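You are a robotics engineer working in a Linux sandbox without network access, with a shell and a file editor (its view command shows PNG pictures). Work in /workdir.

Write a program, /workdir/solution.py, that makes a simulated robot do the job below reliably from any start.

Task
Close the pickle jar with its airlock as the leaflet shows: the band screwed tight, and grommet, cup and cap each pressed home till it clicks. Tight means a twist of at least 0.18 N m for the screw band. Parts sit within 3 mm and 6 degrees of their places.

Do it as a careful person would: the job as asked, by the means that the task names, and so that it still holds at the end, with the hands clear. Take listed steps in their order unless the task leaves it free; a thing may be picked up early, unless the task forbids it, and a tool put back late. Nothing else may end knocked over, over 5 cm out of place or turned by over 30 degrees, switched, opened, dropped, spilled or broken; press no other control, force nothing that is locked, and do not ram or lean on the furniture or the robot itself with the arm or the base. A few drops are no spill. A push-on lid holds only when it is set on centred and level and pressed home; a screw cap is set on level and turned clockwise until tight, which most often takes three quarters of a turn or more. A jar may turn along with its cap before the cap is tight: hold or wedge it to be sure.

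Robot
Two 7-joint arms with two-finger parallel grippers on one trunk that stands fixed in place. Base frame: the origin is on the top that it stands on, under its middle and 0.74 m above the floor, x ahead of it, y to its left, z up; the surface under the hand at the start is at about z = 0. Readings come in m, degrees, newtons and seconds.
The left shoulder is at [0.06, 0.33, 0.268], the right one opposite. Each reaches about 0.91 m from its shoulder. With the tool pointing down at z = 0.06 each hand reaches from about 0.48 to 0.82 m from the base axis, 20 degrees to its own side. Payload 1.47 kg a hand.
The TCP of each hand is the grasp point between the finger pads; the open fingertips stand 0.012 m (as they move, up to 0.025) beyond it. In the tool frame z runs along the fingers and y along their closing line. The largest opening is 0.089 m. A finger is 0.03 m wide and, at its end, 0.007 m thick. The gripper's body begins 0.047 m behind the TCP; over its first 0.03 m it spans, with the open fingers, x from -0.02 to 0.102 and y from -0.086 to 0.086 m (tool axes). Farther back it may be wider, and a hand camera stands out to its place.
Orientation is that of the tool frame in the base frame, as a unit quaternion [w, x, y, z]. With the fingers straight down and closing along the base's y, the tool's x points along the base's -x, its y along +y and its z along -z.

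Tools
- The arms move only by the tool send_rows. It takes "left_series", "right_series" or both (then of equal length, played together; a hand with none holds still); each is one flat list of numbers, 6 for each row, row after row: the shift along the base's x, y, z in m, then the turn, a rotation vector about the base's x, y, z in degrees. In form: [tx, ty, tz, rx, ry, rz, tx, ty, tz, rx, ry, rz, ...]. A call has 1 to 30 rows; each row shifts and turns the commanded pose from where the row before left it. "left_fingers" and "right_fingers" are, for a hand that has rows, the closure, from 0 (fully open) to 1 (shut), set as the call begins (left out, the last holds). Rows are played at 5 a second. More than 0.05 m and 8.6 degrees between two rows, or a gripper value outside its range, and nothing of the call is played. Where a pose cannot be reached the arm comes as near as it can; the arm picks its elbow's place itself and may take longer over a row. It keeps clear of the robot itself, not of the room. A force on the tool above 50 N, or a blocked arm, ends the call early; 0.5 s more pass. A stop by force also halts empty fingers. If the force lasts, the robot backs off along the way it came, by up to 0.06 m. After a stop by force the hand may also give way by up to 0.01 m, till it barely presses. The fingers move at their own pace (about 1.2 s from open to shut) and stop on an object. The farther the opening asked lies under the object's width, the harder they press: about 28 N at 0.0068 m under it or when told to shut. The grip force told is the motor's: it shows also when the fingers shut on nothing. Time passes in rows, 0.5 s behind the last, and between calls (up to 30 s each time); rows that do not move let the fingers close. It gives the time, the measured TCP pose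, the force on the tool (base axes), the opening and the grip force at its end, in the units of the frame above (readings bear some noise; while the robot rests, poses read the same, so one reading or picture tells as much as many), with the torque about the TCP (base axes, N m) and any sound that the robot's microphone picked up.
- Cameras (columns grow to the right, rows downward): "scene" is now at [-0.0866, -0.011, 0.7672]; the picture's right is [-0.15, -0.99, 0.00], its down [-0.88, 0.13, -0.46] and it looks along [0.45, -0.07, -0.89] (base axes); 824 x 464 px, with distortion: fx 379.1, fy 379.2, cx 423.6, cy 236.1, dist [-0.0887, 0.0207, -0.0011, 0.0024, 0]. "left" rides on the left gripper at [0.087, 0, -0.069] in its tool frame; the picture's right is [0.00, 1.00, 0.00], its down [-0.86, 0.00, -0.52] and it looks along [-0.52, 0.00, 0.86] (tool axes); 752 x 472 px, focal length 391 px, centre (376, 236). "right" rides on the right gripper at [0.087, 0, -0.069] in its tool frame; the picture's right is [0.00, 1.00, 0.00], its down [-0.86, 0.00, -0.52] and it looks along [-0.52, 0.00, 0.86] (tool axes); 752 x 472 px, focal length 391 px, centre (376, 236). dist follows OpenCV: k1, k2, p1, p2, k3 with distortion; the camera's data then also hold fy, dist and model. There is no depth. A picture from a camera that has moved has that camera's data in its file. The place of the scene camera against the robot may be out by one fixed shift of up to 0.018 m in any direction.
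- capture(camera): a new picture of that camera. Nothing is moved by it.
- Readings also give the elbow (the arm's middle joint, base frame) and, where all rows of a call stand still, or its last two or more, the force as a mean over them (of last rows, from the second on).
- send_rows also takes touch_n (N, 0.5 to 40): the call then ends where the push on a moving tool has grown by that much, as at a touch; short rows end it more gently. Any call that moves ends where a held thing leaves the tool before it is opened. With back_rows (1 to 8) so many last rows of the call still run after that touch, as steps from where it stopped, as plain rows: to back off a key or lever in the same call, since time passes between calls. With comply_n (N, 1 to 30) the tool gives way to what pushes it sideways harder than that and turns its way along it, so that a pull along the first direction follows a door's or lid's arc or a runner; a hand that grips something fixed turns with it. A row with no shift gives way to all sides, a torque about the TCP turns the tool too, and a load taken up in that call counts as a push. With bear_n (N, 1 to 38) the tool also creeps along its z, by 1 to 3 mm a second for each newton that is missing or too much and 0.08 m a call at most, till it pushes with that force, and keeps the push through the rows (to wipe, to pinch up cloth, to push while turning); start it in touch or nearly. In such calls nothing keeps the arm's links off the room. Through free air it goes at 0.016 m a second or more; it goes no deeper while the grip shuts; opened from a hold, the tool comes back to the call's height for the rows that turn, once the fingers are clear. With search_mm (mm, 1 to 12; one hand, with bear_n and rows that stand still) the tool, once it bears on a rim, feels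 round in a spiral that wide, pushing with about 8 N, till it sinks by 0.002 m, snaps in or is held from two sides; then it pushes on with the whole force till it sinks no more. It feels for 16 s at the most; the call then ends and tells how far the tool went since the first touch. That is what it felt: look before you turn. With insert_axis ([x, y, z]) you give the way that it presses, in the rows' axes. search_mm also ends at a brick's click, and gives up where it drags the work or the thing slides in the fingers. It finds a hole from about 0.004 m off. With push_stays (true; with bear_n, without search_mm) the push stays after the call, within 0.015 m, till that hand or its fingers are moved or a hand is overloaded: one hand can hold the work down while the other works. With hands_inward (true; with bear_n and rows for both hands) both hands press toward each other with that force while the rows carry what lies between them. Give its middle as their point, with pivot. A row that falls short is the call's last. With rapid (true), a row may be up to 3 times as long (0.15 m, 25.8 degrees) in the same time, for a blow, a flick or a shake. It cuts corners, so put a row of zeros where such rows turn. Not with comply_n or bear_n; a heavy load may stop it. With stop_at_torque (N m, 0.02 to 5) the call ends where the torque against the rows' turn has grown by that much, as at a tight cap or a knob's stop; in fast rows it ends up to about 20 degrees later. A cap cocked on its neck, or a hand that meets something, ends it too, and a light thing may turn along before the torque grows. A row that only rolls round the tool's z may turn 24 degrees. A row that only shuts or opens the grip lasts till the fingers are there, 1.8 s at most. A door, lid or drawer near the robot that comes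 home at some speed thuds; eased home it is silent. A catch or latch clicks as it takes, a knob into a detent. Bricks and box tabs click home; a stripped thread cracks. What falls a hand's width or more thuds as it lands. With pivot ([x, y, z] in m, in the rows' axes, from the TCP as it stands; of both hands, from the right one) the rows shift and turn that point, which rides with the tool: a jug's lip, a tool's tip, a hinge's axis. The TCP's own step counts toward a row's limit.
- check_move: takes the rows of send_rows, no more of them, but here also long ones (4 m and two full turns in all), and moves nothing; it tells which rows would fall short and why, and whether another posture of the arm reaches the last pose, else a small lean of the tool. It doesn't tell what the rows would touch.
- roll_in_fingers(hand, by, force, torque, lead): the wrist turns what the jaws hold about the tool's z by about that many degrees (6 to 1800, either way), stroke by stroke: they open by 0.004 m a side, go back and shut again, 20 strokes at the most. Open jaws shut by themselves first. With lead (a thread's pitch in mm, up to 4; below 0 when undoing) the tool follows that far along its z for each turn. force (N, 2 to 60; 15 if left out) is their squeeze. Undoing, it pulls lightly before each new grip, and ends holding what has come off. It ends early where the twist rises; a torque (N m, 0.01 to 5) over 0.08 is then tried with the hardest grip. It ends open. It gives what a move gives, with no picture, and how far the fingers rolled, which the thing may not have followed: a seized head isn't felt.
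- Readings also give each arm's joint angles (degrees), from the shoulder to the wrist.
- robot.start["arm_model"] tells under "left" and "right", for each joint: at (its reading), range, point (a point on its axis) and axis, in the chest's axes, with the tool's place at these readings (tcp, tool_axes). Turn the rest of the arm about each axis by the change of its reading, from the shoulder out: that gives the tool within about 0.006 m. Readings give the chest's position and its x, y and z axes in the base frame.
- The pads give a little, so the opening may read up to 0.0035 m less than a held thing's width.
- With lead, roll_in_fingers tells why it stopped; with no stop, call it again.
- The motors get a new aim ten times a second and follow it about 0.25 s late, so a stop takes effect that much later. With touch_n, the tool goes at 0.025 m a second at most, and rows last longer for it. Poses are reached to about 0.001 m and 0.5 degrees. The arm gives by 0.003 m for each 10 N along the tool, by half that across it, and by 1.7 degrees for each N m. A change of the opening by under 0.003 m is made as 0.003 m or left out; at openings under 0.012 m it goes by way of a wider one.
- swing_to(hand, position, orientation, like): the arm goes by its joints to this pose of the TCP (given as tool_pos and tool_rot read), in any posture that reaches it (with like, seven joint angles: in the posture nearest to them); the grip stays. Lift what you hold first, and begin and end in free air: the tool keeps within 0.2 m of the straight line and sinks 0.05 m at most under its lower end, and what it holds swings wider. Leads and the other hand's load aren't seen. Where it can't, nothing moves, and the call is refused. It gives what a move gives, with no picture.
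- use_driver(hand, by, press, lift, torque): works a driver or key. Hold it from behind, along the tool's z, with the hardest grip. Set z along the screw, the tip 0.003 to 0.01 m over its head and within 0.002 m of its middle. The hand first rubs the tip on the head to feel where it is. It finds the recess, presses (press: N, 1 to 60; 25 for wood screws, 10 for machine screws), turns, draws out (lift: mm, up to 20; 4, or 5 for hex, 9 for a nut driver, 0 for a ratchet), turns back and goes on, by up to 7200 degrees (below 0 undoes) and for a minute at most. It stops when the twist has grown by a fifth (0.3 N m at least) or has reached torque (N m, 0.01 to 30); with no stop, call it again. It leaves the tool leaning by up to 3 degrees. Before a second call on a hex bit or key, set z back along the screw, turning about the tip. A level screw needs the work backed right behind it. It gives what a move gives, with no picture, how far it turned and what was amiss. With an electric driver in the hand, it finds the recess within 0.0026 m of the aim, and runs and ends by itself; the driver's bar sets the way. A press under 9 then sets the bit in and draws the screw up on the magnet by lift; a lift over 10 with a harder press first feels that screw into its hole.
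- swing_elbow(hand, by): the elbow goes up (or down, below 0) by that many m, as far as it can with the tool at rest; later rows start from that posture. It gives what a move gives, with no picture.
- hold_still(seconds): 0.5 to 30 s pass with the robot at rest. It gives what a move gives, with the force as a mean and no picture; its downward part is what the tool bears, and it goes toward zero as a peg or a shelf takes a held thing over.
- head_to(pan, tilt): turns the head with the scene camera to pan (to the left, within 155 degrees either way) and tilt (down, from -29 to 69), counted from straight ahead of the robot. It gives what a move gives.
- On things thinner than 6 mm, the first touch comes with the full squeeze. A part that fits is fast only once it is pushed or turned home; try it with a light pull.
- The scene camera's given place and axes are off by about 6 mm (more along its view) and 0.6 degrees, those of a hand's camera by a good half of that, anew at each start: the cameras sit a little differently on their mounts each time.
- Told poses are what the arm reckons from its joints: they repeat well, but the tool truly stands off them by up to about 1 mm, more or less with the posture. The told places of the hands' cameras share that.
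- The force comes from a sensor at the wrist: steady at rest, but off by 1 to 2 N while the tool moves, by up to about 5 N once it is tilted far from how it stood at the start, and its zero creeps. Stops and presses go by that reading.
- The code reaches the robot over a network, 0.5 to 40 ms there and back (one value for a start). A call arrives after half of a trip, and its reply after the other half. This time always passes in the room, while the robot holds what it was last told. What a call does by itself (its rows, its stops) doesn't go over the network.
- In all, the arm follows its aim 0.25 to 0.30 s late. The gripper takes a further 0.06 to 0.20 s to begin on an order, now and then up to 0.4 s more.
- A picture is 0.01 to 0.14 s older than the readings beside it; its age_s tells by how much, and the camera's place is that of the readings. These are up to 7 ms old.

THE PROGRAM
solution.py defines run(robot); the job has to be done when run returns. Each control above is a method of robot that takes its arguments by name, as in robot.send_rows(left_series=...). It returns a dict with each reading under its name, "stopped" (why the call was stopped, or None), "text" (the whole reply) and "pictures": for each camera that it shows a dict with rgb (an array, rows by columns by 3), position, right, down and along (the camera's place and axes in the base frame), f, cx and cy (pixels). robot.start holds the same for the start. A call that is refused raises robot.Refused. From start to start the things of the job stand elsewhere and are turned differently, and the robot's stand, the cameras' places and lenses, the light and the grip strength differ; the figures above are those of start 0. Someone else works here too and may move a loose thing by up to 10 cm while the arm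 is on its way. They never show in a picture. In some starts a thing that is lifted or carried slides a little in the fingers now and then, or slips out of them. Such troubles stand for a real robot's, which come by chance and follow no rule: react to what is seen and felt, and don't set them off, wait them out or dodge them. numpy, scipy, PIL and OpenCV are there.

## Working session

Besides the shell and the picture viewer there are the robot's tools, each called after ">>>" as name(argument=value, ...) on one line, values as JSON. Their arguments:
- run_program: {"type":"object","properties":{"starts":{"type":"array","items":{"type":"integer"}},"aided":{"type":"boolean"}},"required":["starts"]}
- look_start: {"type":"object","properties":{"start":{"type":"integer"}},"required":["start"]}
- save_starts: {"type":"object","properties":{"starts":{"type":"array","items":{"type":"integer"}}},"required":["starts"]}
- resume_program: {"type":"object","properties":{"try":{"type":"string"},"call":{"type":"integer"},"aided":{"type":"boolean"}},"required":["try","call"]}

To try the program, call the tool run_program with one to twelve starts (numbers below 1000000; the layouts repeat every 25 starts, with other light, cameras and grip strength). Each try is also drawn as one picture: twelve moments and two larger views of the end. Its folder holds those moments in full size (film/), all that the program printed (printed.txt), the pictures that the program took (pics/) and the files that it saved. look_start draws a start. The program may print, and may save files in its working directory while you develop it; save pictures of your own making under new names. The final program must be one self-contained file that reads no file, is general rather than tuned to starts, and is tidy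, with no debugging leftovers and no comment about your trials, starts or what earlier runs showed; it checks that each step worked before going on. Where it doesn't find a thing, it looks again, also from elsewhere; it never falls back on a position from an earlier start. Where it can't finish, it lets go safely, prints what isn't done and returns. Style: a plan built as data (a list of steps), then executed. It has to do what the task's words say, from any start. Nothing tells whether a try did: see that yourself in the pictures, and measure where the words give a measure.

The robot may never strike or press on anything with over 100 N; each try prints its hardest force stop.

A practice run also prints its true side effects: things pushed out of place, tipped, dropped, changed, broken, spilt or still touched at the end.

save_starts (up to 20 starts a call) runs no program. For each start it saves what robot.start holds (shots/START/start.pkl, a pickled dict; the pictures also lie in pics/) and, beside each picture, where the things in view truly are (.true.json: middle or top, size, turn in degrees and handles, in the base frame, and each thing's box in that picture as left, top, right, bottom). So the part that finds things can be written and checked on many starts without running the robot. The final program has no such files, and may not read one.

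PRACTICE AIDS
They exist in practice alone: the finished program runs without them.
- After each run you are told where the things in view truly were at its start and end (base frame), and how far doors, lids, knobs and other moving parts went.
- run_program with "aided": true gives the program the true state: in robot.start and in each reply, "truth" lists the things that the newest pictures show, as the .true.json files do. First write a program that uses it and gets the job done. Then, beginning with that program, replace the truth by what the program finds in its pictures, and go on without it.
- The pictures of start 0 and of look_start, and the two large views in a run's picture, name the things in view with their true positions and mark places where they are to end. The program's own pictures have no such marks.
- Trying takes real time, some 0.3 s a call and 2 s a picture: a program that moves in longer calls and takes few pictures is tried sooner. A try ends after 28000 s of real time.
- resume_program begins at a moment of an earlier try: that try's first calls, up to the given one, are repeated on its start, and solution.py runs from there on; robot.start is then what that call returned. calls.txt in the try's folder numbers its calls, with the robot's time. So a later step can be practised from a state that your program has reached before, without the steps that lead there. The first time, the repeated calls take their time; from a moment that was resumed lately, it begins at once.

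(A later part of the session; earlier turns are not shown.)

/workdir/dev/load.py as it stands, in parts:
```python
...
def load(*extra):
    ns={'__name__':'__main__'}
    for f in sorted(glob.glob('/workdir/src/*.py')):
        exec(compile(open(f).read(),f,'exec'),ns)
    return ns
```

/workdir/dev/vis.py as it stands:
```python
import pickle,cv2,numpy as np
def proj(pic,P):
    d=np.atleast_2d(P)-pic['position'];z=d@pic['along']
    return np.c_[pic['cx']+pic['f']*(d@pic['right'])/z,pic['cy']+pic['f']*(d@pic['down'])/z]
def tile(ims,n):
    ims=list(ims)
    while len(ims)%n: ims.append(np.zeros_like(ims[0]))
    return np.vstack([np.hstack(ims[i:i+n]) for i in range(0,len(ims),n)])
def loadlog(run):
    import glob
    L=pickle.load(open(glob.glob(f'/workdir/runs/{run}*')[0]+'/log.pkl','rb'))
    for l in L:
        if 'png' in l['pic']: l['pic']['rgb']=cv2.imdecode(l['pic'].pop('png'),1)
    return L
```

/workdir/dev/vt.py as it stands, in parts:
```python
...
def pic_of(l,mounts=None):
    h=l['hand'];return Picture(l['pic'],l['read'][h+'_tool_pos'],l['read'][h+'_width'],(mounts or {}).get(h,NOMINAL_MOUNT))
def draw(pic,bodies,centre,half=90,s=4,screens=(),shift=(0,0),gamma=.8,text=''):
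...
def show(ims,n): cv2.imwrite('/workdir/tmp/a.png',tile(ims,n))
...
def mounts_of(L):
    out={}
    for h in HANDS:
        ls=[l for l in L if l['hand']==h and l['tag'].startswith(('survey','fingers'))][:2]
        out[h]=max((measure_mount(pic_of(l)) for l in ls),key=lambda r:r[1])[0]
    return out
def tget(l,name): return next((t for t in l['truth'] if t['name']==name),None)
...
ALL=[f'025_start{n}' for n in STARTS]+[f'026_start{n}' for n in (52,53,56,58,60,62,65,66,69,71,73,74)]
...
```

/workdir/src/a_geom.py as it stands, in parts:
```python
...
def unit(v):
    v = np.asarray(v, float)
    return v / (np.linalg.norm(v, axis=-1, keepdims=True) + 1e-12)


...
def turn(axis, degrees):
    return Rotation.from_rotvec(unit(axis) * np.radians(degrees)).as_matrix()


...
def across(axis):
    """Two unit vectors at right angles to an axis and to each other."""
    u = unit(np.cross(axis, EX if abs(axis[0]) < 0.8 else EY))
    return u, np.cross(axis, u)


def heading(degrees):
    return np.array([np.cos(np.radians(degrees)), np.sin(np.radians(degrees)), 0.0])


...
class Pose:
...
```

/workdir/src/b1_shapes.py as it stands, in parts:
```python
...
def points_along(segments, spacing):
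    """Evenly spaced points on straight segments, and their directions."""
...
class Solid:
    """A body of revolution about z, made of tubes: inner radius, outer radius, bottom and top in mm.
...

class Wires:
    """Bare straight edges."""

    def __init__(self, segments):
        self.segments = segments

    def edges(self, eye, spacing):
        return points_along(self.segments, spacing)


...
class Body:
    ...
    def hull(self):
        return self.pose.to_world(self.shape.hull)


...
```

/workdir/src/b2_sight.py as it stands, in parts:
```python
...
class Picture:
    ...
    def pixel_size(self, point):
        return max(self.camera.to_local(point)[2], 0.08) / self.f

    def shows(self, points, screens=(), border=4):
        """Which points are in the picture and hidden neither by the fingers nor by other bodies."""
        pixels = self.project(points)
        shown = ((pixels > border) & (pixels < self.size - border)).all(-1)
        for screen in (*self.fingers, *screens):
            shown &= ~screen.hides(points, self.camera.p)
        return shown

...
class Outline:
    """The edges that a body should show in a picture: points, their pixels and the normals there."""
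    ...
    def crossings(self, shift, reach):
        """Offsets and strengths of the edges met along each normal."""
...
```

View /workdir/tmp/a.png

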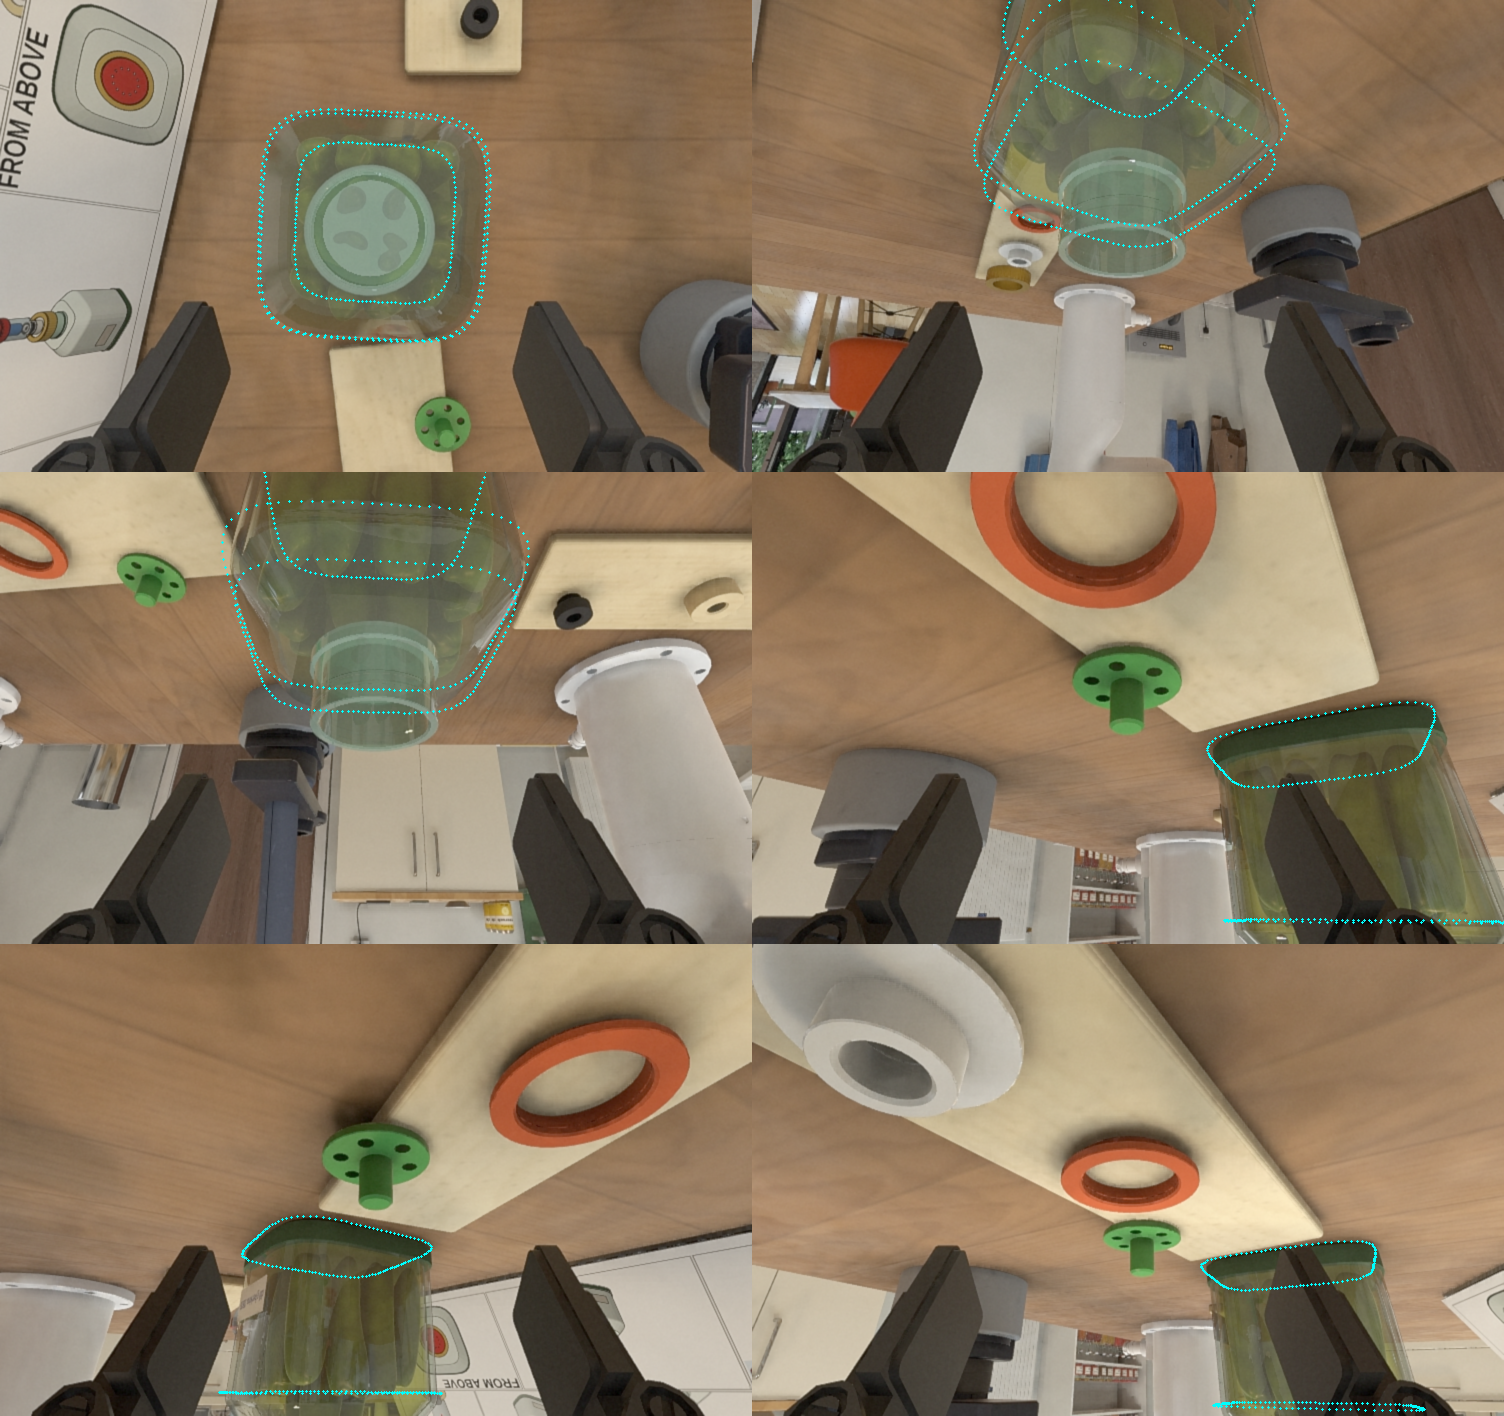

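```bash
cd /workdir; python3 - <<'E'
s=open('src/b1_shapes.py').read()
s=s.replace('''class Wires:''','''class Flask:
    """A convex body on its origin, with rounded-square sections (half width and height in mm); it shows its silhouette."""

    def __init__(self, *sections, squareness=4.5):
        self.sections, self.squareness = np.array(sections) * MM, squareness
        ring = np.array([heading(a) for a in range(0, 360, 6)])
        ring /= self.spread(ring)[:, None]
        self.hull = np.vstack([ring * half + UP * z for half, z in self.sections])
        self.bounds = Solid(*[(0, 1.1 * a[0], a[1], b[1]) for a, b in zip(sections, sections[1:])])

    def spread(self, points):
        return (np.abs(points[..., :2]) ** self.squareness).sum(-1) ** (1 / self.squareness)

    def distance(self, points):
        half, z = self.sections.T
        side = np.maximum(self.spread(points) - half.max(), 0.75 * (
            self.spread(points) - np.interp(points[..., 2], z, half)))
        above = points[..., 2] - z[-1]
        return np.hypot(np.maximum(side, 0), np.maximum(above, 0)) + np.minimum(np.maximum(side, above), 0)

    def hides(self, points, eye, margin):
        lift = UP * self.bounds.height / 2
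        return self.bounds.hides(points - lift, eye - lift, margin)

    def edges(self, eye, spacing):
        rays = self.hull - eye
        along = unit(rays.mean(0))
        flat = rays @ np.transpose(across(along)) / (rays @ along)[:, None]
        corners = self.hull[cv2.convexHull(np.float32(flat), returnPoints=False).ravel()]
        return points_along(zip(corners, np.roll(corners, 1, 0)), spacing)


class Wires:''')
open('src/b1_shapes.py','w').write(s)
E
cd dev; cat >> vt.py <<'E'
def load_run(run):
    L=loadlog(run);f=f'/workdir/tmp/mounts_{run}.pkl'
    if os.path.exists(f): M={h:Pose(*v) for h,v in pickle.load(open(f,'rb')).items()}
    else: M=mounts_of(L);pickle.dump({h:(m.p,m.R) for h,m in M.items()},open(f,'wb'))
    return L,M
E
cat > q.py <<'E'
from vt import *
np.set_printoptions(precision=2,suppress=True,linewidth=150)
sets=[]
for run in ALL[:9]:
    L,M=load_run(run);t=tget(L[0],'pickle jar');J=Pose(np.array(t['centre'])*[1,1,0],turn(UP,t['yaw']))
    for l in L:
        p=pic_of(l,M)
        if l['tag'].startswith(('survey','pickle jar')) and p.shows(J.p[None]+UP*.1).all(): sets.append([p,J,np.zeros(2)])
mk=lambda a,b,c,d,e,f,n:Flask((a,0),(a,f),(b,c),(d,e),squareness=n)
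g=np.array([56.5,54,95,42,114,12,4.5]);st=[.5,.5,2,1.5,1,2,.25]
def score(g):
    S=mk(*g);t=0
    for p,J,sh in sets:
        o=Outline(Body(S,J),p,());off,s=o.crossings(sh,3);t+=(s*np.exp(-.5*(off/1.)**2)).max(1).mean()
    return t/len(sets)
for it in range(3):
    for k in range(7):
        ds=np.array([-2,-1,0,1,2])*st[k];sc=[score(g+np.eye(7)[k]*d) for d in ds];g[k]+=ds[int(np.argmax(sc))]
    print(g,max(sc),len(sets))
S=mk(*g);ims=[]
for p,J,_ in sets[::len(sets)//7][:8]:
    half=int(.1/p.pixel_size(J.p+UP*.08));ims.append(cv2.resize(draw(p,[Body(S,J)],J.p+UP*.07,half,190/half),(380,380)))
show(ims,4)
E
time python3 q.py
```

```text
[ 55.5  53.5  95.   39.  114.    8.    4.5] 0.5461807836162353 63
[ 55.5  53.5  95.   39.  114.    4.    4.5] 0.5474198366634078 63
[ 55.5  53.5  95.   39.  114.    2.    4.5] 0.547532752242334 63
real	0m32.065s
user	0m30.092s
sys	0m1.164s
```

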